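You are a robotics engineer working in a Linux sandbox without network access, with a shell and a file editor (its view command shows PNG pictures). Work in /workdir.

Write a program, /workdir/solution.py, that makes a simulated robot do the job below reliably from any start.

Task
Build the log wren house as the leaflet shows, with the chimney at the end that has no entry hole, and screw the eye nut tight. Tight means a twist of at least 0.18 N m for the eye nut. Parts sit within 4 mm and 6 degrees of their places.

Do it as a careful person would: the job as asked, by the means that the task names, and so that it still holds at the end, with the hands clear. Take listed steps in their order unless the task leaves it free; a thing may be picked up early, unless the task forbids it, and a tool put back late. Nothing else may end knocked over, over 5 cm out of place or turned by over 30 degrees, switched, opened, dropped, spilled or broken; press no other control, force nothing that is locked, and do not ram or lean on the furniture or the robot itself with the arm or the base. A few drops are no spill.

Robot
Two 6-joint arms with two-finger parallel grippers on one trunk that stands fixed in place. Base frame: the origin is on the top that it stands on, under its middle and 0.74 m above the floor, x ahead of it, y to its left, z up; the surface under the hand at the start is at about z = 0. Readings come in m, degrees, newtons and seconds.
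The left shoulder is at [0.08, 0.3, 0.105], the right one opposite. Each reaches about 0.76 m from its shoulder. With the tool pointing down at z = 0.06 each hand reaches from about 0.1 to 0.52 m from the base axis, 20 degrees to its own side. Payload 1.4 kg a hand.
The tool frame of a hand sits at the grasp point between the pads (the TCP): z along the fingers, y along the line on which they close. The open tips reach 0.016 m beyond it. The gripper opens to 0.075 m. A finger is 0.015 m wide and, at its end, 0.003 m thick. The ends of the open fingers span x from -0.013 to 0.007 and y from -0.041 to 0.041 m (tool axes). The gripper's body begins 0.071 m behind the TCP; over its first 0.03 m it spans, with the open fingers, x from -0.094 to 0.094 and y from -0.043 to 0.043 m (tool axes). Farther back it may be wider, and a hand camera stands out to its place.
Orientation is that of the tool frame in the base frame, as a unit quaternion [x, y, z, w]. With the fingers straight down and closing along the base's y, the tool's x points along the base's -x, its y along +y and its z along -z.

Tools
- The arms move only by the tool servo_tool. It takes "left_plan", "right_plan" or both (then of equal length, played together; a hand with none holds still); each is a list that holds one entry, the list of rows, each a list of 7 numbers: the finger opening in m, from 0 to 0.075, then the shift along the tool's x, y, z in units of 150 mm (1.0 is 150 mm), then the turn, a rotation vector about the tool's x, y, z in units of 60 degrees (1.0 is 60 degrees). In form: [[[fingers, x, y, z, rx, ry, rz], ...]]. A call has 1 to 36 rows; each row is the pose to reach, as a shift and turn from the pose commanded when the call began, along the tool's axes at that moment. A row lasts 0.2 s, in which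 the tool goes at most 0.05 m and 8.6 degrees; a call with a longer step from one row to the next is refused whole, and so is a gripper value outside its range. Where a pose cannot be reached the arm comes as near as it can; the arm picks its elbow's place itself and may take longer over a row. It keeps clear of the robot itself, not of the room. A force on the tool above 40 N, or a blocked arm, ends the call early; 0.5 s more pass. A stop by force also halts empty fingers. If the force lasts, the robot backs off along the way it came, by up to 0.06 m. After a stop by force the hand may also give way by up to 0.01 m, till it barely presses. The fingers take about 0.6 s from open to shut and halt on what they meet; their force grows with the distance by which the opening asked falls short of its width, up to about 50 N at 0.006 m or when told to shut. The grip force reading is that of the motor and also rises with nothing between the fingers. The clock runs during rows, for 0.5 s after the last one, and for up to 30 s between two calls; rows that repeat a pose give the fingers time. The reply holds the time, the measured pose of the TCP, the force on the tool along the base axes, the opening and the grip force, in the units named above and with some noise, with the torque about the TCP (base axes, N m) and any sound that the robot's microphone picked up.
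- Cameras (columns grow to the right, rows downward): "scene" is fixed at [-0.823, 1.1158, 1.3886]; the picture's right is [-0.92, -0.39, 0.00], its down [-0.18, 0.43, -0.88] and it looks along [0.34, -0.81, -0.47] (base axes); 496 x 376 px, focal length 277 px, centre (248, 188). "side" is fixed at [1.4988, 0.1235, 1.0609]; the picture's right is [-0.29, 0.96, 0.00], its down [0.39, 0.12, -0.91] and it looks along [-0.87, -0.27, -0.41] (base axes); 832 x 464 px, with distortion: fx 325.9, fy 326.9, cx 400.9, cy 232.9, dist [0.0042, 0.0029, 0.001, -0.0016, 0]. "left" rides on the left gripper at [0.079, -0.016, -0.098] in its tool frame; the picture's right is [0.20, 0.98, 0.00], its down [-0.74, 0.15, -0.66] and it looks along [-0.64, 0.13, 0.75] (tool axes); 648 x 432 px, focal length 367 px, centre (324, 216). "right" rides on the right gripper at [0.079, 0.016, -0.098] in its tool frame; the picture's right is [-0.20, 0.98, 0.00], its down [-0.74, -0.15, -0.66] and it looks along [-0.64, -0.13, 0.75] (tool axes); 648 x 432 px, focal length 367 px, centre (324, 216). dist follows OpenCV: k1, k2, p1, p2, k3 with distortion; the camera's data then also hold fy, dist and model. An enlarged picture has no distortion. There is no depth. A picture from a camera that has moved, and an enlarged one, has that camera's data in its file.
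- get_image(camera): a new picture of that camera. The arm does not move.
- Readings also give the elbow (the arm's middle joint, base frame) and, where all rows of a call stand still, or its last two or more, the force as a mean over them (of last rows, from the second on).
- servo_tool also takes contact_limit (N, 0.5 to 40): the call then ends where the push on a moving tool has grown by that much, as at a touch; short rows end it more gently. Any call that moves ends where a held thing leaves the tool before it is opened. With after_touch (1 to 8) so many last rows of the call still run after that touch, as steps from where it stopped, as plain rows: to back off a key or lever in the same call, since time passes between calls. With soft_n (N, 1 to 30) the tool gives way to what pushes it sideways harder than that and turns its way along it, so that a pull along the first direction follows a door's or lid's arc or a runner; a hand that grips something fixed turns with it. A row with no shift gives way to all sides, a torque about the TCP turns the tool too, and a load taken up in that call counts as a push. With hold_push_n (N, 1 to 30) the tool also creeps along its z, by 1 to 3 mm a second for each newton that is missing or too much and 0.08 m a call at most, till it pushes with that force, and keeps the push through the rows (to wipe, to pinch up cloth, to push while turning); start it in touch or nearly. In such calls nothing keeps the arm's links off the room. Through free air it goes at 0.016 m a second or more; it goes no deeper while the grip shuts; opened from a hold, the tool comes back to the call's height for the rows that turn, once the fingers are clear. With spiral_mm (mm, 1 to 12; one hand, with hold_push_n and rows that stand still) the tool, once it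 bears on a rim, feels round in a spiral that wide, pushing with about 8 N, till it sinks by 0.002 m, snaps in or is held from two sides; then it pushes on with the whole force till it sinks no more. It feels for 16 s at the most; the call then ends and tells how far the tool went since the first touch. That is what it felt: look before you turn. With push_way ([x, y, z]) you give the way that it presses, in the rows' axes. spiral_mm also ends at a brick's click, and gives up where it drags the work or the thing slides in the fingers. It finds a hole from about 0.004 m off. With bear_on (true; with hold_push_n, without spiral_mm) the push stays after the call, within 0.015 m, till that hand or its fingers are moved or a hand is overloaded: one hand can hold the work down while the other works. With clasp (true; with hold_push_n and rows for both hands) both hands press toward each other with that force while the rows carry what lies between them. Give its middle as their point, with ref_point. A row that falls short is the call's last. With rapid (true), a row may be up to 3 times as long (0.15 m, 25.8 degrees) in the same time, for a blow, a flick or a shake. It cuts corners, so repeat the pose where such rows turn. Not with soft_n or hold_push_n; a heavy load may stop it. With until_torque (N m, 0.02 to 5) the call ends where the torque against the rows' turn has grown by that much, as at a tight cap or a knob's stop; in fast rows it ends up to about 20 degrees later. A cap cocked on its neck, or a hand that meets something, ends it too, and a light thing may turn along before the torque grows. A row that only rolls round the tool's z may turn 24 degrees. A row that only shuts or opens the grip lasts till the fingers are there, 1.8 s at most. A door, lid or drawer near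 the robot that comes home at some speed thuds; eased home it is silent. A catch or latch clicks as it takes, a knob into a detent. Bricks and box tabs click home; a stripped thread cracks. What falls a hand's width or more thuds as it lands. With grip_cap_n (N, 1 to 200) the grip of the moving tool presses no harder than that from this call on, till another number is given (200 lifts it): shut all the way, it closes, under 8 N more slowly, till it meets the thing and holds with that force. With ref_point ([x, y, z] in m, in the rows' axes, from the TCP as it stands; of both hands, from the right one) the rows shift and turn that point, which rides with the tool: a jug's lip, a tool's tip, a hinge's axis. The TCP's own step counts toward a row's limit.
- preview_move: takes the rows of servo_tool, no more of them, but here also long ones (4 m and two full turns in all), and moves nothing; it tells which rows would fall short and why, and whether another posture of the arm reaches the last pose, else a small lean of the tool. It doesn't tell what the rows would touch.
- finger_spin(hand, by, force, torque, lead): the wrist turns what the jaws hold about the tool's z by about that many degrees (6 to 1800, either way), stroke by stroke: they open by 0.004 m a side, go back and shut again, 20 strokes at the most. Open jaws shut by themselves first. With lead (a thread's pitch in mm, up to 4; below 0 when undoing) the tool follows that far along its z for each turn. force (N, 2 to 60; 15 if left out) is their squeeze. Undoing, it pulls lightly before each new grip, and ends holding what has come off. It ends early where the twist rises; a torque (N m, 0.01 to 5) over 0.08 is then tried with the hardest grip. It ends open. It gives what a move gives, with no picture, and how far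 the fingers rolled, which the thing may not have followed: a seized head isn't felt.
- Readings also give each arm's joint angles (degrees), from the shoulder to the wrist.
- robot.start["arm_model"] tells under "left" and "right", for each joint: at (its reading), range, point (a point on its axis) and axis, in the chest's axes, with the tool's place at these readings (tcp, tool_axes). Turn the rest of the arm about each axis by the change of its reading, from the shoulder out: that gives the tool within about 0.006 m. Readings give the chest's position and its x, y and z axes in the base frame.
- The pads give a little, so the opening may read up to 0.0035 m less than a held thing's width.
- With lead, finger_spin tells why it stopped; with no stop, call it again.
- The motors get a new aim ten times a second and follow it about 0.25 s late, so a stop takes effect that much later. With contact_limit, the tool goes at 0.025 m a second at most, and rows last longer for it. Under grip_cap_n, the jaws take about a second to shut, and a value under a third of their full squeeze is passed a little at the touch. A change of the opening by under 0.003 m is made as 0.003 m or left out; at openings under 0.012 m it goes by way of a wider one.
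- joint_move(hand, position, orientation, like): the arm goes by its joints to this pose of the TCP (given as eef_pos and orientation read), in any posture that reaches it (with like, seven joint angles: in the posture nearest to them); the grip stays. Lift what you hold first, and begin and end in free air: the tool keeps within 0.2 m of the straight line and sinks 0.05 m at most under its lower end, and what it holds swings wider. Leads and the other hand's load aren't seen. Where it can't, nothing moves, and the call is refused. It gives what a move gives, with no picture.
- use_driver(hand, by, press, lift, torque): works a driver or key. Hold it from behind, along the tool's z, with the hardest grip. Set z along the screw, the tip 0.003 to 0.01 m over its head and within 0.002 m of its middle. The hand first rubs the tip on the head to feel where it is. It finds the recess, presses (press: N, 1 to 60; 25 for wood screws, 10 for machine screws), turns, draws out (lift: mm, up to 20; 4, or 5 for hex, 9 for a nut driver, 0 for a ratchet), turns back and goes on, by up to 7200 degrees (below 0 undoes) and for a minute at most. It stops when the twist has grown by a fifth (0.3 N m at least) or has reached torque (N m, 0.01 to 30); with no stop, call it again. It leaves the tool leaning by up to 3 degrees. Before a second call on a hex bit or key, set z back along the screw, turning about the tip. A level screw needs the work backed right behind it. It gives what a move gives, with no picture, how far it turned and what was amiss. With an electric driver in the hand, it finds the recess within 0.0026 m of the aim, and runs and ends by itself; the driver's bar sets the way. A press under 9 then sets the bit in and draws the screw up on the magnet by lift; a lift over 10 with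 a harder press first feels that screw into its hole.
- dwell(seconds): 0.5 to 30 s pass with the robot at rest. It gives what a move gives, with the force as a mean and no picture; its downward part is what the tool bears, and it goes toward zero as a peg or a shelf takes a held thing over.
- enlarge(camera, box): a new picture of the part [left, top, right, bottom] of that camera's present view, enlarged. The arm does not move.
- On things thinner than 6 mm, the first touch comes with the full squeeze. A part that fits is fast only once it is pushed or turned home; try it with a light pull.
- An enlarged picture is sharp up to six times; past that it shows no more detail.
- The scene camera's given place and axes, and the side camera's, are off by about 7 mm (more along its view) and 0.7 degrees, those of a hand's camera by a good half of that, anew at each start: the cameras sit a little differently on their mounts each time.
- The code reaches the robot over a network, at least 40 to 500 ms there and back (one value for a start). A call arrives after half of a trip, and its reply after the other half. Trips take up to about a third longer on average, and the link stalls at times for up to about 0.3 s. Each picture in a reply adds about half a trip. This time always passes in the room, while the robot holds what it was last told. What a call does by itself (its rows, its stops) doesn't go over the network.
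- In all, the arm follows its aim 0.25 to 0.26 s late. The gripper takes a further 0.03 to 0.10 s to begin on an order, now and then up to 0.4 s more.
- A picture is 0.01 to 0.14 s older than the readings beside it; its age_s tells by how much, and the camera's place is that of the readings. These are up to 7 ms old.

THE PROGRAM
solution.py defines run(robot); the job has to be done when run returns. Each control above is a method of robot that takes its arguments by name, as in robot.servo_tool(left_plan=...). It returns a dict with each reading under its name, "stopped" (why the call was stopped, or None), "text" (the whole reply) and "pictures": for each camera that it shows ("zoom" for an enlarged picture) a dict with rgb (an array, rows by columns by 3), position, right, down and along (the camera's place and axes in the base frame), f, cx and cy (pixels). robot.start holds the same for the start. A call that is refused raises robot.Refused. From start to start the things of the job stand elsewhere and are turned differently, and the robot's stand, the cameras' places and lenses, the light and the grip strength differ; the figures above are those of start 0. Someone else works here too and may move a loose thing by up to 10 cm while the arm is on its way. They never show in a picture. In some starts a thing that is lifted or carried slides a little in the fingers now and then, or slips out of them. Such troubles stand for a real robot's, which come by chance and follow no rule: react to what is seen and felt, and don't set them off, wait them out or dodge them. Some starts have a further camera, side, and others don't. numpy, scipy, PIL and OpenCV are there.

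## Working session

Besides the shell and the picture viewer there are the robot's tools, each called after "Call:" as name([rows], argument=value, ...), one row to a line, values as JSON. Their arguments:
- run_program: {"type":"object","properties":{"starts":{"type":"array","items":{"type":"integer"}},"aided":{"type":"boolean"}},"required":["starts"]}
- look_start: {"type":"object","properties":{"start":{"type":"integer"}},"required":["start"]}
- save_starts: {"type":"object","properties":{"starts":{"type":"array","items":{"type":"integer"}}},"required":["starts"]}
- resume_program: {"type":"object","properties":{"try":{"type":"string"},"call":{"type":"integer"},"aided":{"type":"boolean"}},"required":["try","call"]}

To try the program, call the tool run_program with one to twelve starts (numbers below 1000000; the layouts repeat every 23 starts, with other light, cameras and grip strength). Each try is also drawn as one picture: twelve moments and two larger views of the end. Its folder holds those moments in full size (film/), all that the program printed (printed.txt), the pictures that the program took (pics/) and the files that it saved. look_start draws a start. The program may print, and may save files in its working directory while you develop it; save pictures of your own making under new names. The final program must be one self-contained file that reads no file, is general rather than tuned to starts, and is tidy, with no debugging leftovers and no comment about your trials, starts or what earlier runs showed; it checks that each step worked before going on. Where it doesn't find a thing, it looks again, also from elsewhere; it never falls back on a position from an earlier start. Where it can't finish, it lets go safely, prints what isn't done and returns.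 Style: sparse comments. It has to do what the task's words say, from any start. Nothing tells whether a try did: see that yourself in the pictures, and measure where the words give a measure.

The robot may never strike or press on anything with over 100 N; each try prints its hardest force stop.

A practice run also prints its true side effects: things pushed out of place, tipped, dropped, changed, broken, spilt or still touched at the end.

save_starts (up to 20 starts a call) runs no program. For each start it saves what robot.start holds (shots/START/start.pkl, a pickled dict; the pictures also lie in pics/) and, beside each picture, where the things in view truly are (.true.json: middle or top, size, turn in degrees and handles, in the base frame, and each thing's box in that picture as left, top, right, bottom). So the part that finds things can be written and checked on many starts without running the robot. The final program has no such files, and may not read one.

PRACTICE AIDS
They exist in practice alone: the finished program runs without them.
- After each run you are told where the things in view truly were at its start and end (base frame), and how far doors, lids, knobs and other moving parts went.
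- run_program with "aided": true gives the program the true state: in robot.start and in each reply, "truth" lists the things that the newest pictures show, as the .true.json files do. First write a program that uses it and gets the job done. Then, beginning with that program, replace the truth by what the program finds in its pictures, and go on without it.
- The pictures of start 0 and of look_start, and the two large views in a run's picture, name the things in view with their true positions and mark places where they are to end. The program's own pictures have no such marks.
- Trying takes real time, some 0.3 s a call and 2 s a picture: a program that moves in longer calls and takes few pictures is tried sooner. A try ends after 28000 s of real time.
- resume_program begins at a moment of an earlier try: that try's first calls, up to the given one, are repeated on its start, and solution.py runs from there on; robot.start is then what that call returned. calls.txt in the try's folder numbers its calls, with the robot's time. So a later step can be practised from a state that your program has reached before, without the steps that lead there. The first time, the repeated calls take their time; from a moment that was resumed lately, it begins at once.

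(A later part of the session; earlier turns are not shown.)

```bash
cd /workdir; cat src/g_task.py
```

```text
# ---------------------------------------------------------------- grasps

def pinches(width, points, leans, turns=(0, 180), slants=((0, 0, 0),), sides=(0,), depth=7, best=0, extra=0, spare=16):
    """Grasps of a part (mm, degrees) from some of its sides.

    A hand that comes in slanted (rolled, twisted or off the middle) rights the part as it shuts."""
    for point, side, yaw, lean, (roll, twist, off) in itertools.product(points, sides, turns, leans, slants):
        G = frame(DOWN @ about(1, lean * DEG)) @ shift(-MM, 0, (depth - 14) * MM)
        at = shift(np.array(point) * MM) @ frame(about(0, side * DEG) @ about(2, yaw * DEG))
        reach = at @ frame(about(0, roll * DEG)) @ G @ flat(0, off * MM, twist * DEG)
        cost = (abs(lean) + abs(point[0] * math.cos(yaw * DEG) + best)) / 30 + (abs(roll) + abs(twist)) / 5
        wider = 0.7 * abs(roll) + 0.3 * abs(twist) + 2 * max(abs(off) - 4, 0)
        openings = np.minimum((width + spare + np.array([0, wider])) * MM, OPEN)
        yield at @ G, reach, cost + extra + 1.5 * abs(off) ** 0.5, width * MM, *openings


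def wedge_pinches():
    """A gable that lies on its face is taken between its foot and a slope."""
    for end, side in itertools.product((1, -1), (90, -90)):
        yaw = 90 - end * 90 - end * side / 90 * 17.5
        yield from pinches(50.6, [(26 * end, 0, 22.5)], WIDE, [yaw], ROLLS, [side], depth=4, extra=3)


class Hold:
    """How deep a kind of part sits in its place, from how high it is lowered, and its grasps.

    Only those of the first group serve to fit it; the others are for moving it about."""

    def __init__(self, engage, rise, fitting, *others):
        self.engage, self.rise, fitting = engage * MM, rise * MM, list(fitting)
        columns = map(np.array, zip(*itertools.chain(fitting, *others)))
        self.grasps, self.reaches, self.costs, self.widths, self.releases, self.openings = columns
        self.unfit = np.where(np.arange(len(self.costs)) < len(fitting), 0, np.inf)
        self.slanted = np.where(np.abs(self.grasps - self.reaches).max((1, 2)) < 1e-9, 0, np.inf)


def along(xs, y=0, z=0):
    return [(s * x, y, z) for x in xs for s in ((1, -1) if x else (1,))]


LIFT = 45 * MM
STEEP, WIDE, FOUR = range(-30, 31, 10), range(-42, 43, 7), (0, 90, 180, 270)
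LEVEL = [s * lean for s in (1, -1) for lean in range(83, 133, 7)]
ROLLS = [(roll, 0, 0) for roll in (0, 8, -8, 16, -16, 24, -24)]
NUDGES = [(0, twist, off) for twist in (0, 18, -18) for off in (0, 4, -4, 13, -13)]
GABLE_HOLD = Hold(5.5, 34, pinches(20.5, [(0, 0, 50), *along([16], z=44)], WIDE, slants=ROLLS), wedge_pinches())
HOLDS = dict(
    log=Hold(5.4, 28, pinches(20.7, along([0, 12, 26]), STEEP, best=12),
             pinches(21, along([0, 30, 73]), WIDE[::2], slants=[ROLLS[0], *ROLLS[3:5], *NUDGES[1:3]],
                     sides=(0, 45, -45, 90, -90), depth=5, extra=2)),
    plain=GABLE_HOLD, entry=GABLE_HOLD,
    roof=Hold(11, 26, pinches(13.5, along([0, 18], z=16), STEEP),
              pinches(13.5, along([0, 30], z=16), WIDE, slants=ROLLS[:5], extra=3),
              *[pinches(5.6, along([0, 70], 45 * s, 2.8), range(-60, 61, 15), sides=[-90 * s], extra=3)
                for s in (1, -1)]),
    ridge=Hold(22, 42, pinches(41.2, along([0, 15, 35, 60], z=12), WIDE),
               pinches(9.7, [(58, 0, 27)], WIDE, FOUR, depth=4, extra=7),
               pinches(41.2, along([0, 35, 70], z=7), WIDE, slants=ROLLS[:5], sides=(0, 180), extra=3),
               *[pinches(19.1, along([0, 35], 15 * s, 9.5), WIDE, slants=ROLLS[:5], sides=[-90 * s], extra=3)
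                 for s in (1, -1)]),
    chimney=Hold(12, 28, pinches(24.3, [(0, 0, 22)], WIDE, FOUR, NUDGES),
                 pinches(24.3, [(0, 0, 22)], [49, 56, -49, -56] + LEVEL, FOUR, NUDGES[:5], depth=5, extra=1),
                 pinches(24.3, [(0, 0, 7)], LEVEL, FOUR, depth=3, extra=3)),
    nut=Hold(4.4, 25, pinches(21, [(0, 0, 3)], (-83, -88), (90, 270), depth=3.5, spare=28),
             pinches(21, [(0, 0, 4.5)], [-69, -76, 69, 76] + LEVEL, (90, 270), NUDGES, depth=4),
             pinches(21, [(0, 0, 4.5)], LEVEL, (75, 105, 255, 285), NUDGES[::5], depth=3, extra=2, spare=13),
             pinches(33, [(0, 0, 26.45)], WIDE[::2], (60, 90, 120, 240, 270, 300), sides=(90, -90), depth=2.5, extra=6),
             pinches(6.2, [(0, 0, 38)], WIDE, depth=5, extra=4)))


# ---------------------------------------------------------------- choosing how to move a part

class Planner(Survey):
    def rate(self, arm, body, tools, rise, opening, care=1):
        """Cost of having the tool at these poses and rising from them; infinite where the arm or the room forbids."""
        low, high = arm.model.joints(tools), arm.model.joints(shift(rise) @ tools)
        free = np.minimum(leeway(arm.side, low), leeway(arm.side, high))
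        room = np.where(free > 1.5 * DEG, np.inf, 0)
        for t in (0, 1, 0.5, 0.25, 0.75):
            i = room > 0.5 * MM
            if i.any():
                Q = low[i] + t * (high - low)[i]
                room[i] = np.minimum(room[i], self.room(arm, Q, opening, skip=[body], alone=True))
        strain = 1.5 * np.exp(-free / (5 * DEG)) + 0.15 * np.abs(low[:, 5]) + 2 * np.maximum(0, 55 * DEG - low[:, 2])
        return np.where(room > 0.5 * MM, care * strain + 3 * np.exp(-np.abs(room) / (2.5 * MM)), np.inf)

    def taking(self, arm, body, pose, further):
        """Cost of each grasp for taking a part up from a pose, added to its further cost."""
        hold = HOLDS[body.kind]
        cost = further + hold.costs + self.random.random(len(hold.costs)) * self.doubt
        for opening in np.unique(hold.openings[np.isfinite(cost)]):
            i = (hold.openings == opening) & np.isfinite(cost)
            cost[i] += self.rate(arm, body, pose @ hold.reaches[i], LIFT * EZ, opening)
        return cost

    def setting(self, arm, body, pose, rise, further, care=1):
        """Cost of each grasp for setting a part down at a pose, added to its further cost."""
        hold = HOLDS[body.kind]
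        cost = further + np.zeros(len(hold.costs))
        for opening in np.unique(hold.releases[np.isfinite(cost)]):
            i = (hold.releases == opening) & np.isfinite(cost)
            grasps, each = np.unique(hold.grasps[i], axis=0, return_inverse=True)
            cost[i] += self.rate(arm, body, pose @ grasps, rise, opening, care)[each.ravel()]
        return cost

    def elbow_room(self, body, poses):
        """How far a part at these poses stays from where the house will stand; a small one needs more."""
        points = put(inv(self.base.pose) @ poses, body.shape.balls[::2])
        return SHAPES["site"].distance(points, 0.1).min(-1) - (43 * MM if body.shape.radius < 0.05 else 0)

    def spots(self, body, count, lying=None):
        """Poses in which a part can lie on a free patch of the table."""
        x, y, yaw = self.random.uniform((0.12, -0.34, -math.pi), (0.52, 0.34, math.pi), (40 * count, 3)).T
        poses = flat(x, y, yaw) @ resting(body.kind, *(lying or RESTS[body.kind][0]))
        points = put(poses, body.shape.balls[::2])
        room = np.minimum(self.table.sides(points[..., 1]).min(1) - 0.03, self.elbow_room(body, poses))
        for other in self.standing() + self.fixtures:
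            if other is not body:
                room = np.minimum(room, other.shape.distance(put(inv(other.pose), points), 0.04).min(1))
        order = np.argsort(-np.minimum(room, 0.035), kind="stable")[:count]
        return poses[order[room[order] > 12 * MM]]

    def meeting(self, giver, body, start, end, count=30000):
        """The best way for a hand to pass a part to the other one: its cost, both grasps and the part's pose."""
        hold, taker, back = HOLDS[body.kind], self.arms[-giver.side], shift(0, 0, -LIFT)
        if not (np.isfinite(start).any() and np.isfinite(end).any()):
            return np.inf, None, None, None
        g, k = (self.random.choice(len(c), count, p=unit(np.exp(-c / 5)) ** 2) for c in (start, end))
        poses = frame(Rotation.from_quat(self.random.normal(size=(count, 4))).as_matrix(),
                      self.random.uniform((0.2, -0.2, 0.12), (0.46, 0.2, 0.3), (count, 3)))
        Q = np.array([arm.model.joints(poses @ hold.grasps[i] @ T) for arm, i in ((giver, g), (taker, k))
                      for T in (np.eye(4), back)])
        free = np.minimum(leeway(giver.side, Q[:2]), leeway(taker.side, Q[2:])).min(0)
        cost, best = start[g] + end[k] + 3 * np.exp(-free / (8 * DEG)), (np.inf, None, None, None)
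        for i in np.flatnonzero(free > 5 * DEG)[:500]:
            if cost[i] < best[0]:
                sides = ((giver, np.linspace(*Q[:2, i], 4), hold.releases[g[i]], hold.grasps[g[i]]),
                         (taker, np.linspace(*Q[2:, i], 4), hold.openings[k[i]], hold.grasps[k[i]]))
                (a, ra), (b, rb) = (arm.balls(way, wide) for arm, way, wide, _ in sides)
                clear = min(apart(a, ra, b[0], rb).min(), apart(b, rb, a[0], ra).min())
                total = cost[i] + 6 * math.exp(-abs(clear) / (8 * MM))
                rooms = (self.room(arm, way, wide, put(inv(G), body.shape.balls), [body], True).min()
                         for arm, way, wide, G in sides)
                if clear > 5 * MM and total < best[0] and min(rooms) > 1.5 * ROOM:
                    best = total, g[i], k[i], poses[i]
        return best

    def plan(self, parts, aims, aside=False):
        """The best part, arm and grasp, the other hand's grasp and meeting place if need be, and where to take it.

        That is one of the aims, or a spot from which they are easier to get to."""
        hold, arms, plans = HOLDS[parts[0].kind], list(self.arms.values()), [(np.inf,)]
        goals = {arm: [(aim, self.setting(arm, parts[0], aim(), hold.rise * aim()[:3, 2], hold.unfit, 2)) for aim in aims]
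                 for arm in arms}
        ends = {arm: np.min([cost for _, cost in goals[arm]], axis=0) if aims else hold.unfit for arm in arms}

        def cheapest(options, k):
            return min(options, key=lambda option: option[1][k])[0]

        for body, arm in itertools.product([] if aside else parts, arms):
            cost = self.taking(arm, body, body.pose, ends[arm])
            plans.append((cost.min(), body, arm, cost.argmin(), None, cheapest(goals[arm], cost.argmin())))
        for body in parts if min(p[0] for p in plans) > 9 else ():
            starts = {arm: self.taking(arm, body, body.pose, 0) for arm in arms}
            onward = {arm: [] if aside else list(goals[arm]) for arm in arms}
            for spot in self.spots(body, 60) if np.isfinite(list(starts.values())).any() else ():
                later = min(self.taking(arm, body, spot, end).min() for arm, end in ends.items())
                for arm, start in starts.items() if later < np.inf else ():
                    cost = 0.5 * self.setting(arm, body, spot, LIFT * EZ, np.where(start < np.inf, 0, hold.unfit)) + later + 2
                    onward[arm].append((spot, cost + 4))
                    cost = cost + 0.5 * start
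                    plans.append((cost.min(), body, arm, cost.argmin(), None, spot))
            for giver, taker in (arms, arms[::-1]) if min(p[0] for p in plans) > 18 else ():
                end = np.min([cost for _, cost in onward[taker]] + [hold.unfit + np.inf], axis=0) + hold.costs + hold.slanted
                cost, g, k, pose = self.meeting(giver, body, starts[giver], end)
                if cost < np.inf:
                    plans.append((0.5 * cost + 12, body, giver, g, (k, pose), cheapest(onward[taker], k)))
        best = min(plans, key=lambda p: p[0])
        note("log", "cost", best[0])
        if best[0] == np.inf:
            if aims or parts[0].askew:
                self.glance(put(parts[0].pose, parts[0].shape.balls))
            raise NoWay(f"no grasp takes the {parts[0].kind} to its place")
        return best[1:]


# ---------------------------------------------------------------- handling parts

class Hands(Planner):
    def park(self, arm):
        self.travel(arm, arm.model.joints(frame(DOWN, (0.27, 0.36 * arm.side, 0.14))))

    def go(self, arm, T, width=None):
        """Travels to a pose; the other arm makes way if it has to."""
        goal = arm.model.joints(T)
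        if leeway(arm.side, goal) < -4 * DEG:
            raise Setback("a pose is out of reach")
        room, alone = (self.room(arm, goal[None], OPEN, arm.load(), alone=alone)[0] for alone in (False, True))
        if room < min(alone, 2 * ROOM):
            self.park(self.arms[-arm.side])
        try:
            self.travel(arm, goal, width)
        except NoWay:
            self.park(self.arms[-arm.side])
            self.travel(arm, goal, width)

    def clasp(self, arm, body, k, pose, way):
        """Comes in along a way and shuts the fingers on a part; gives its pose in the hand, or None on a miss."""
        hold = HOLDS[body.kind]
        tool = pose @ hold.reaches[k]
        self.grip(arm, hold.openings[k])
        self.line(arm, shift(8 * MM * way) @ tool, step=15 * MM, hold=1)
        arm.learn()
        self.line(arm, tool, step=4 * MM, hold=1)
        held = inv(arm.pose()) @ tool @ inv(hold.grasps[k])
        self.grip(arm, 0.0, hold=1)
        note("log", "grip", body.kind, arm.opening * 1e3, (held - inv(hold.grasps[k]))[:3, 3] * 1e3)
        if abs(arm.opening + MM - hold.widths[k]) < 4 * MM + 0.05 * hold.widths[k]:
            return held
        self.grip(arm, hold.openings[k])
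        self.line(arm, shift(LIFT * way) @ tool, step=12 * MM, hold=1)
        return None

    def regard(self, arm, views=None):
        """Finds how a part has come to sit in the hand; gives the score of that fit."""
        body, views = arm.held, views or [self.shoot(arm, self.stances())]
        slides = self.random.normal(size=(14, 6)) * (1, 0, 1, 0, 1 / body.shape.radius, 0) * np.linspace(4, 9, 14)[:, None]
        jolts = [shift(0, 0, z * MM) @ body.pose for z in (6, 12)]
        jolts += [body.pose @ shift(s * MM * body.shape.long) for s in (25, -25, 50, -50) if body.shape.radius > 0.05]
        jolts += [nudge(slide * MM) @ body.pose for slide in slides]
        jolts += [turned(body.pose, body.shape, twin) for twin in TWINS["log"] if body.kind == "log"]
        score, seen = self.refit(views, body, partial(Body.pinch, shift_mm=3, turn_deg=4), jolts)
        note("log", "   regard", score, (inv(body.pose) @ seen.pose)[:3, 3] * 1e3, rotvec(inv(body.pose) @ seen.pose) / DEG)
        body.set(seen.pose if score > 0.35 else body.pose)
        note("measure", self, views, [body], [], {body: score})
        return score

    def pick(self, arm, body, k):
        self.go(arm, shift(LIFT * EZ) @ body.pose @ HOLDS[body.kind].reaches[k], OPEN)
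        before, (view, scores) = body.pose, self.review(arm)
        score = scores.get(body, 0)
        if 0.3 < score < 0.65:
            score, seen = self.settle([view], body)
            body.set(seen.pose)
        if score < 0.47 - 0.04 * self.doubt or gap(before, body.pose)[0] > 9 * MM:
            self.lose(body)
        if self.lead is not None:
            raise Setback("a part is not where it was")
        held = self.clasp(arm, body, k, body.pose, EZ)
        if held is None:
            self.lose(body)
            raise Setback("the grip missed")
        arm.take(body, k, held)
        self.line(arm, shift(LIFT * EZ) @ arm.pose(arm.goal), step=15 * MM, hold=1)
        arm.learn(0.1)
        self.regard(arm)
        off, angle = gap(body.pose, inv(HOLDS[body.kind].grasps[k]))
        if off > 16 * MM or angle > 25 * DEG:
            raise Setback(f"the {body.kind} sits badly in the hand")

    def hand_over(self, giver, k, pose):
        body, taker, back = giver.held, self.arms[-giver.side], shift(0, 0, -LIFT)
        hold = HOLDS[body.kind]
        self.go(giver, pose @ hold.grasps[giver.grasp])
        self.regard(giver)
        hover = taker.model.joints(giver.pose() @ body.pose @ hold.grasps[k] @ back)
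        if leeway(taker.side, hover) < 0:
            raise Setback("the hands cannot meet")
        self.travel(taker, hover, OPEN)
        body.loosen(4, 2.5)
        if support(self.measure([self.shoot(taker, self.stances())], [body], (9, 5, 2.5, 1.2)), body) < 0.42:
            raise Setback("the other hand does not see the part")
        held = self.clasp(taker, body, k, giver.pose() @ body.pose, -taker.pose()[:3, 2])
        if held is None:
            raise Setback("the other hand missed the part")
        giver.held = None
        taker.take(body, k, held)
        self.grip(giver, hold.releases[giver.grasp], hold=2)
        self.line(giver, giver.pose(giver.goal) @ back, step=10 * MM, hold=1)
        self.park(giver)
        self.regard(taker)

    def release(self, arm, rise):
        body, pose = arm.let_go(), arm.pose()
        self.line(arm, pose, width=HOLDS[body.kind].releases[arm.grasp], hold=3)
        self.line(arm, shift(rise) @ pose, step=12 * MM, hold=2)
        arm.learn(0.1)

    def set_down(self, arm, spot):
        body = arm.held
        self.go(arm, shift(LIFT * EZ) @ spot @ inv(body.pose))
        self.review(arm)
        self.regard(arm)
        self.line(arm, *[shift(0, 0, z * MM) @ spot @ inv(body.pose) for z in (8, -3)], step=8 * MM, hold=1)
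        self.release(arm, LIFT * EZ)
        body.set(shift(0, 0, -put(spot, body.shape.corners)[:, 2].min()) @ spot)
        self.review(arm)

    def unload(self, arm):
        """Lays a held part on the table in whatever way its grasp allows; if need be, from a little above."""
        body = arm.held
        for height, (roll, pitch) in itertools.product((0, 5, 12, 25, 45), RESTS[body.kind]):
            spots = shift(0, 0, height * MM) @ np.concatenate([self.spots(body, 30, (s * roll, pitch)) for s in (1, -1)])
            costs = self.rate(arm, body, spots @ inv(body.pose), LIFT * EZ, HOLDS[body.kind].releases[arm.grasp])
            if np.isfinite(costs).any():
                return self.set_down(arm, spots[np.argmin(costs + self.random.random(len(costs)) * self.doubt)])
        raise Setback(f"there is no room to lay the {body.kind} down")

    def recover(self):
        """Gets both hands empty and clear of things after a setback."""
        for arm in self.arms.values():
            if arm.slipped:
                self.lose(arm.let_go())
        for arm in sorted(self.arms.values(), key=lambda a: a is not self.mover):
            if arm.held is None and arm.width < 0.02:
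                self.grip(arm, max(float(arm.opening) + 16 * MM, 0.036), hold=2)
            if self.room(arm, arm.q[None], arm.opening, arm.load())[0] < ROOM:
                self.withdraw(arm, 30 * MM)
        for arm in self.arms.values():
            if arm.held is not None:
                self.regard(arm)
                self.unload(arm)
```

```bash
cd /workdir; cat src/e_motion.py src/f_look.py
```

```text
# ---------------------------------------------------------------- moving

OPEN = 0.075
ROOM = 18 * MM
LEVERS = np.array([0.3, 0.3, 0.3, 0.15, 0.15, 0.07])


class Setback(Exception):
    """A step went otherwise than planned."""


class NoWay(Setback):
    """No clear way was found; nothing has moved."""


class Arm:
    def __init__(self, side, reply):
        self.side, self.name, self.model = side, "left" if side > 0 else "right", ArmModel(side)
        self.held, self.grasp, self.slipped, self.width, self.barred = None, None, False, OPEN, []
        self.slack, self.way, self.droop = np.zeros((3, 6))
        self.dead = np.array([0, 0.11, 0.07, 0.36, 0.48, 0.44]) * DEG
        self.read(reply)
        self.aim = self.goal = self.at = self.q

    def read(self, reply):
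        """Joins the rounded joint and tool readings into finer joint angles."""
        angles, position, quat, self.opening, self.squeeze, self.torque = (
            np.array(reply[f"{self.name}_{key}"])
            for key in ("joint angles", "eef_pos", "orientation", "grip_width", "grip_force", "ft_torque"))
        q = (np.delete(angles, 2) - (0, 0, 0, 0, 90, 0)) * DEG * (-self.side, 1, 1, 1, self.side, -self.side)
        T, points, axes = forward(self.side, q)
        A = np.r_[np.eye(6) / (0.03 * DEG), cross(axes, T[:3, 3] - points).T / (0.05 * MM), axes.T / (0.035 * DEG)]
        b = np.r_[np.zeros(6), (position - T[:3, 3]) / (0.05 * MM),
                  rotvec(Rotation.from_quat(quat).as_matrix() @ T[:3, :3].T) / (0.035 * DEG)]
        self.q = q + np.linalg.lstsq(A, b, rcond=None)[0]

    def chain(self, q=None):
        q = self.q if q is None else q
        return self.model.chain(q, self.model.error(q) + self.slack)

    def pose(self, q=None):
        return self.chain(q)[0]

    def joints(self, T):
        return self.model.joints(T) - self.slack

    def balls(self, q, opening, load=None):
        """Centres and radii of the balls that cover the load, the hand and the arm."""
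        T, points, axes = self.chain(q)
        hand = hand_balls(opening)
        if load is not None:
            hand = np.r_[np.insert(load, 3, 0, axis=1), hand]
        centres, radii = arm_balls(self.side, T, points, axes)
        return np.concatenate([put(T, hand[:, :3]), centres], -2), np.r_[hand[:, 3], radii + 3 * MM]

    def take(self, body, grasp, pose):
        self.held, self.grasp, self.slipped, body.holder, body.askew = body, grasp, False, self.side, False
        body.set(pose)

    def let_go(self):
        body, self.held, self.slipped = self.held, None, False
        body.set(self.pose() @ body.pose)
        body.holder = None
        return body

    def load(self):
        return None if self.held is None else put(self.held.pose, self.held.shape.balls)

    def aims(self, goals):
        """Commands that lead the joints by their friction."""
        out = []
        for self.goal in goals:
            moved = np.abs(self.goal - self.at) > 0.1 * DEG
            self.way = np.where(moved, np.sign(self.goal - self.at), self.way)
            self.at = np.where(moved, self.goal, self.at)
            out.append(self.goal + self.dead * self.way + self.droop)
        return np.array(out)

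    def learn(self, gain=0.3):
        """In free air, what is left of a move tells of the load, and of where the wrist has stuck."""
        wrist = np.arange(6) > 2
        miss = np.clip(self.goal - self.q, -0.6 * DEG, 0.6 * DEG)
        self.droop = 0.85 * self.droop + gain * miss * np.where(wrist, np.abs(self.way), 1)
        self.at, self.way = np.where(wrist, self.q, self.at), np.where(wrist, 0, self.way)


def apart(centres, radii, others, sizes):
    """Least gap between each set of balls and another set."""
    squares = (centres ** 2).sum(-1)[..., None] + (others ** 2).sum(-1) - 2 * centres @ others.T
    return (np.sqrt(np.maximum(squares, 0)) - sizes).min(-1) - radii


def paced(side, path, step, swing=7 * DEG):
    """Rows along a fine joint path, starting and ending gently."""
    T = forward(side, path)[0]
    cosine = (np.einsum("nij,nij->n", T[1:, :3, :3], T[:-1, :3, :3]) - 1) / 2
    cost = np.maximum(norm(np.diff(T[:, :3, 3], axis=0)) / step, np.arccos(np.clip(cosine, -1, 1)) / swing)
    s = np.r_[0, np.cumsum(cost + 1e-9)]
    for n in itertools.count(1):
        speed = np.minimum(np.minimum(np.arange(n), np.arange(n)[::-1]) * 0.35 + 0.4, 1)
        if speed.sum() >= s[-1]:
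            at = np.cumsum(speed) / speed.sum() * s[-1]
            return np.column_stack([np.interp(at, s, column) for column in path.T])


def between(a, b):
    return np.linspace(a, b, int(np.abs((b - a) * (3, 3, 3, 2, 1.5, 1)).max() / (4.5 * DEG)) + 3)


class Rig:
    """Both arms, and what is known to stand round them."""

    def __init__(self, robot):
        self.robot, self.bodies, self.fixtures = robot, [], [Body("stand", np.eye(4))]
        self.arms = {side: Arm(side, robot.start) for side in (1, -1)}
        self.random, self.lead, self.mover = np.random.default_rng(0), None, None

    def call(self, name, **arguments):
        reply = getattr(self.robot, name)(**arguments)
        note("call", name, arguments, reply)
        if "left_eef_pos" in reply:
            for arm in self.arms.values():
                arm.read(reply)
                arm.slipped |= arm.held is not None and (arm.opening < 2.5 * MM or "left the tool" in reply["text"])
        return reply

    def halt_if(self, arm, trouble):
        slipped = any(hand.slipped for hand in self.arms.values())
        if trouble or slipped:
            arm.aim = arm.goal = arm.at = arm.q
            arm.way = np.zeros(6)
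            raise Setback("a part slipped out" if slipped else trouble)

    def standing(self):
        return [b for b in self.bodies if b.holder is None]

    def room(self, arm, Q, opening, load=None, skip=(), alone=False):
        """Least clearance of an arm and its load at each of the joint readings Q."""
        centres, radii = arm.balls(Q, opening, load)
        low, high, wary = centres.min((0, 1)) - 0.1, centres.max((0, 1)) + 0.1, 0 if self.lead is None else 55 * MM

        def nearest(d, bodies, margin):
            for body in bodies:
                pose = body.pose
                middle = put(pose, body.shape.middle)
                if body not in skip and norm(middle - np.clip(middle, low, high)) < body.shape.radius:
                    d = np.minimum(d, body.shape.distance(put(inv(pose), centres), radii + margin) - radii)
            return d

        d = nearest(centres[..., 2] - radii, [b for b in self.standing() if b.kind != "leaflet"], 2 * ROOM + wary)
        # While a part is astray, it may lie on the table or on any other.
        d = nearest(np.clip(d / 4, d - wary, d), self.fixtures, 2 * ROOM)
        column = np.array([(0.06, 0.3 * arm.side, z) for z in (0.04, 0.1)])
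        d[:, :-3] = np.minimum(d[:, :-3], apart(centres[:, :-3], radii[:-3], column, 0.06))
        d = np.minimum(d.min(1), guard_gap(arm.side, *forward(arm.side, Q)[:2]))
        for q in arm.barred:
            d = np.minimum(d, norm((Q - q) * LEVERS) - 12 * MM)
        if not alone:
            other = self.arms[-arm.side]
            others, sizes = other.balls(other.q, other.opening, other.load())
            some = (np.arange(len(sizes)) % 3 == 0) | (sizes > 0.012)
            others, sizes = others[some], sizes[some] + 3 * MM
            near = (apart(centres[:, ::4].reshape(1, -1, 3), 0, others, sizes).reshape(len(d), -1).min(1) < 0.13)
            if near.any():
                d[near] = np.minimum(d[near], apart(centres[near], radii, others, sizes).min(1))
        return d

    def play(self, arm, goals, width=None, hold=0, **options):
        """Runs rows of joint goals; an early stop is a setback."""
        aims = arm.aims([*goals, *[goals[-1]] * hold])
        arm.width, self.mover = arm.width if width is None else width, arm
        while len(aims):
            steps = inv(forward(arm.side, arm.aim)[0]) @ forward(arm.side, aims[:36])[0]
            turns = Rotation.from_matrix(steps[:, :3, :3]).as_rotvec()
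            count = np.argmax(np.r_[norm(turns) > 168 * DEG, True])
            rows = np.c_[np.full(len(steps), arm.width), steps[:, :3, 3] / 0.15, turns / (60 * DEG)][:count]
            reply = self.call("servo_tool", **{arm.name + "_plan": [rows.tolist()]}, **options)
            short = "out of reach" in reply["text"] and np.abs(arm.q - aims[count - 1]).max() > 2 * DEG
            if short:
                arm.barred.append(aims[min(norm((aims[:count] - arm.q) * LEVERS).argmin() + 1, count - 1)])
            self.halt_if(arm, reply["stopped"] or short and "the arm fell short")
            arm.aim, aims = aims[count - 1], aims[count:]

    def grip(self, arm, width, **options):
        self.play(arm, [arm.goal], width, **options)

    def sync(self, arm):
        """Makes the commanded pose known again; the hand must be in free air."""
        T, q = forward(arm.side, arm.aim)[0], arm.aim / DEG
        like = np.insert(q * (-arm.side, 1, 1, 1, arm.side, -arm.side) + (0, 0, 0, 0, 90, 0), 2, 0)
        with contextlib.suppress(self.robot.Refused):
            self.call("joint_move", hand=arm.name, position=T[:3, 3].tolist(), like=like.tolist(),
                      orientation=Rotation.from_matrix(T[:3, :3]).as_quat().tolist())
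        self.halt_if(arm, None)

    def track(self, arm, poses, step, start=None):
        """Rows that carry the tool straight from pose to pose."""
        rows, here = [], arm.pose(arm.goal if start is None else start)
        for T in poses:
            path = arm.joints(np.array([blend(here, T, t) for t in np.linspace(0, 1, 9)]))
            if leeway(arm.side, path).min() < -8 * DEG:
                raise Setback("a straight move is out of reach")
            rows += list(paced(arm.side, path, step))
            here = T
        return rows

    def line(self, arm, *poses, step=20 * MM, **options):
        self.play(arm, self.track(arm, poses, step), **options)

    def withdraw(self, arm, distance):
        """Backs a hand off, upward if nothing is in the way."""
        back, steps = -arm.pose()[:3, 2], np.linspace(0.25, 1, 4) * distance
        ways = [arm.joints(shift(np.outer(steps, way)) @ arm.pose()) for way in (EZ, unit(EZ + back), back)]
        ways = [Q for Q in ways if leeway(arm.side, Q).min() > 0]
        for Q in sorted(ways, key=lambda Q: self.room(arm, Q, arm.opening).min() < -2 * MM):
            if not arm.slipped:
                with contextlib.suppress(Setback):
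                    return self.line(arm, arm.pose(Q[-1]), step=10 * MM, hold=1)

    def escape(self, arm, q, opening):
        """Short steps from a tight spot toward the open."""
        way, load = [q], arm.load()
        room = self.room(arm, q[None], opening, load)[0]
        while room < 2 * ROOM and len(way) < 7:
            steps = self.random.normal(size=(80, 6)) * (1.5, 2, 3, 4, 4, 6) * DEG
            ends, middles = (self.room(arm, way[-1] + t * steps, opening, load) for t in (1, 0.5))
            ends[(middles < room - MM) | (leeway(arm.side, way[-1] + steps) < DEG)] = -1
            if ends.max() < room + MM:
                break
            room = ends.max()
            way.append(way[-1] + steps[ends.argmax()])
        return way

    def route(self, arm, goal, opening, wanted):
        """Corners of a short clear way in joint space, or None."""
        start, load, weight = arm.goal, arm.load(), np.array([3, 3, 3, 1.5, 1.5, 0.7])
        ends = np.array([start, goal])
        tips, tight = arm.pose(ends)[:, :3, 3], self.room(arm, ends, opening, load)

        def clear(Q):
            away = norm(arm.pose(Q)[:, None, :3, 3] - tips)
            need = np.minimum((tight - 0.25 * np.abs(tight) - MM + 0.15 * away).min(1), wanted)
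            return self.room(arm, Q, opening, load) >= need

        def passes(a, b):
            Q = between(a, b)
            return clear(Q[2::5]).all() and clear(Q).all()

        def straighten(way):
            far = next(k for k in range(len(way) - 1, 0, -1) if k == 1 or passes(way[0], way[k]))
            return [way[0], *(straighten(way[far:]) if far < len(way) - 1 else way[-1:])]

        if passes(start, goal):
            return [start, goal]
        low, high = joint_limits(arm.side)
        trees = [[[q], self.escape(arm, q, opening)] for q in ends]
        for spread in (3, 6, 10, 15, 22, 30, 40, 55):
            vias = start + self.random.random((90, 1)) * (goal - start)
            vias += self.random.normal(size=vias.shape) * spread * DEG * (0.7, 0.8, 1, 1.2, 1, 1)
            vias = np.clip(vias, np.maximum(low, (-9, -9, 24 * DEG, -9, -9, -9)) + 3 * DEG, high - 3 * DEG)
            vias = vias[clear(vias)]
            for via in vias[np.argsort(norm((vias - start) * weight) + norm((vias - goal) * weight))[:10]]:
                joined = []
                for tree in trees:
                    nearest = tree[1:2] + sorted(tree[:1] + tree[2:], key=lambda way: norm((way[-1] - via) * weight))[:2]
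                    way = next((way for way in nearest if passes(way[-1], via)), None)
                    if way is not None:
                        tree.append(way + [via])
                        joined.append(way)
                if len(joined) == 2:
                    return straighten(joined[0] + [via] + joined[1][::-1])
        return None

    def travel(self, arm, goal, width=None):
        """Goes through free air to these joint readings, and there opens the fingers if they have room."""
        corners = self.route(arm, goal, arm.opening, ROOM) or self.route(arm, goal, arm.opening, 0.5 * ROOM)
        if corners is None:
            raise NoWay("no clear way")
        self.sync(arm)
        arm.slack = np.zeros(6)
        self.play(arm, [q for a, b in zip(corners, corners[1:]) for q in paced(arm.side, between(a, b), 40 * MM)], hold=2)
        arm.learn(0.1)
        if width not in (None, arm.width) and self.room(arm, arm.q[None], width)[0] > 5 * MM:
            self.grip(arm, width)
# ---------------------------------------------------------------- looking

GOOD = 0.72


class Eyes(Rig):
    def stances(self, slack=0.1):
        stances = {side: Stance(arm.model, arm.q, arm.opening, slack) for side, arm in self.arms.items()}
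        for side, arm in self.arms.items():
            stances[side].slack.x = arm.slack
        return stances

    def shoot(self, arm, stances, points=None):
        """A picture by a hand's camera, enlarged round the points if any are given."""
        if points is not None:
            whole = View(None, arm.side, stances)
            uv = np.clip(whole.project(whole.camera()[0], points)[0], 0, whole.size)
            half = np.clip((np.ptp(uv, axis=0) / whole.size).max() * 0.58 + 0.02, 0.1, 0.5) * whole.size
            middle = np.clip((uv.max(0) + uv.min(0)) / 2, half, whole.size - half)
            if half[0] < 0.42 * whole.size[0]:
                corners = np.r_[middle - half, middle + half].round().astype(int).tolist()
                return View(self.call("enlarge", camera=arm.name, box=corners)["pictures"]["zoom"], arm.side, stances)
        return View(self.call("get_image", camera=arm.name)["pictures"][arm.name], arm.side, stances)

    def visible(self, arm, q, points, skip):
        stances = self.stances()
        stances[arm.side] = Stance(arm.model, q, OPEN)
        view = View(None, arm.side, stances)
        seen = view.within(view.project(view.camera()[0], points)[0], 8)
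        return (seen & ~Blockers(view, [b for b in self.bodies if b not in skip]).hide(points)).mean()

    def face(self, arm, points, reach, rise, skip=(), keep=False, unlike=()):
        """Brings an empty hand's camera to where it sees the points, from the given distances and elevations."""
        middle, count = points.mean(0), 4000
        az, roll = self.random.uniform(0, 2 * math.pi, (2, count))
        el, d = self.random.uniform(*rise, count) * DEG, self.random.uniform(*reach, count)
        R = about(2, az) @ about(1, math.pi / 2 + el) @ about(2, roll)
        Q = arm.model.joints(frame(R @ about(0, -11 * DEG), middle - d[:, None] * R[..., 2]) @ inv(arm.model.eye()))
        cost = 0.05 * norm((Q - arm.q) * (2, 2, 2, 1, 1, 0.5)) + 0.2 * d / reach[1]
        for view in unlike:
            cost += 0.8 * np.exp(-(norm(unit(middle - view.camera()[0][:3, 3]) - R[..., 2]) / 0.45) ** 2)
        order = np.flatnonzero(leeway(arm.side, Q) > 4 * DEG)
        order = order[np.argsort(cost[order])[:200]]
        order = order[self.room(arm, Q[order], OPEN) > 1.5 * ROOM][:30] if len(order) else order
        choices = [(self.visible(arm, Q[i], points, skip), cost[i], Q[i]) for i in order]
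        if keep and norm(put(arm.pose(), arm.model.eye()[:3, 3]) - middle) < 1.15 * reach[1]:
            choices.append((self.visible(arm, arm.q, points, skip), 0.12, None))
        for share, _, q in sorted(choices, key=lambda c: c[1] - c[0])[:4]:
            try:
                if share > 0.25:
                    if q is not None:
                        self.travel(arm, q, OPEN)
                    return True
            except NoWay:
                pass
        return False

    def refit(self, views, body, free, jolts=(), twins=()):
        """Fits a part where it is believed to be, slid along its length, jolted and turned over.

        Gives the best score and a body in that pose."""
        shape, believed, others, tries = body.shape, body in self.bodies, [b for b in self.bodies if b is not body], []

        def attempt(pose, reaches=(2.5, 1.2)):
            guess = Body(body.kind, pose, body.holder, body.askew)
            free(guess)
            tries.append((support(fit(views, [guess], [guess.var], others, reaches), guess), guess))
            return max(tries, key=lambda t: t[0] - believed * min(3.5 * body.distance_to(t[1].pose), 0.08))

        score, best = attempt(body.pose)
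        for pose in [body.pose, *jolts]:
            if score < GOOD:
                score, best = attempt(pose, (6, 3, 1.2))
            if shape.radius > 0.05 and score < 0.78:
                score, best = attempt(slipped(views, tries[-1][1], others, 0.55 * shape.radius))
            if score > GOOD or score < 0.3 and not believed:
                break
        for pose in [turned(best.pose, shape, twin) for twin in twins]:
            score, best = attempt(pose)
        note("log", "   settle", body.kind, np.array([t[0] for t in tries]))
        return score, best

    def measure(self, views, bodies, reaches, arms=(), learn=False):
        """Fits bodies to the views, with the given arms' own errors, and gives their edges."""
        free = [b.var for b in bodies] + [v.stances[v.side].slack for v in views if self.arms[v.side] in arms]
        free += [arm.model.var for arm in arms if learn]
        edges = fit(views, bodies, free, [b for b in self.bodies if b not in bodies], reaches)
        note("measure", self, views, bodies[:1], bodies[1:], {b: support(edges, b) for b in bodies})
        for arm in arms if learn else ():
            arm.slack = views[0].stances[arm.side].slack.x
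            arm.model.var.commit()
        return edges
```

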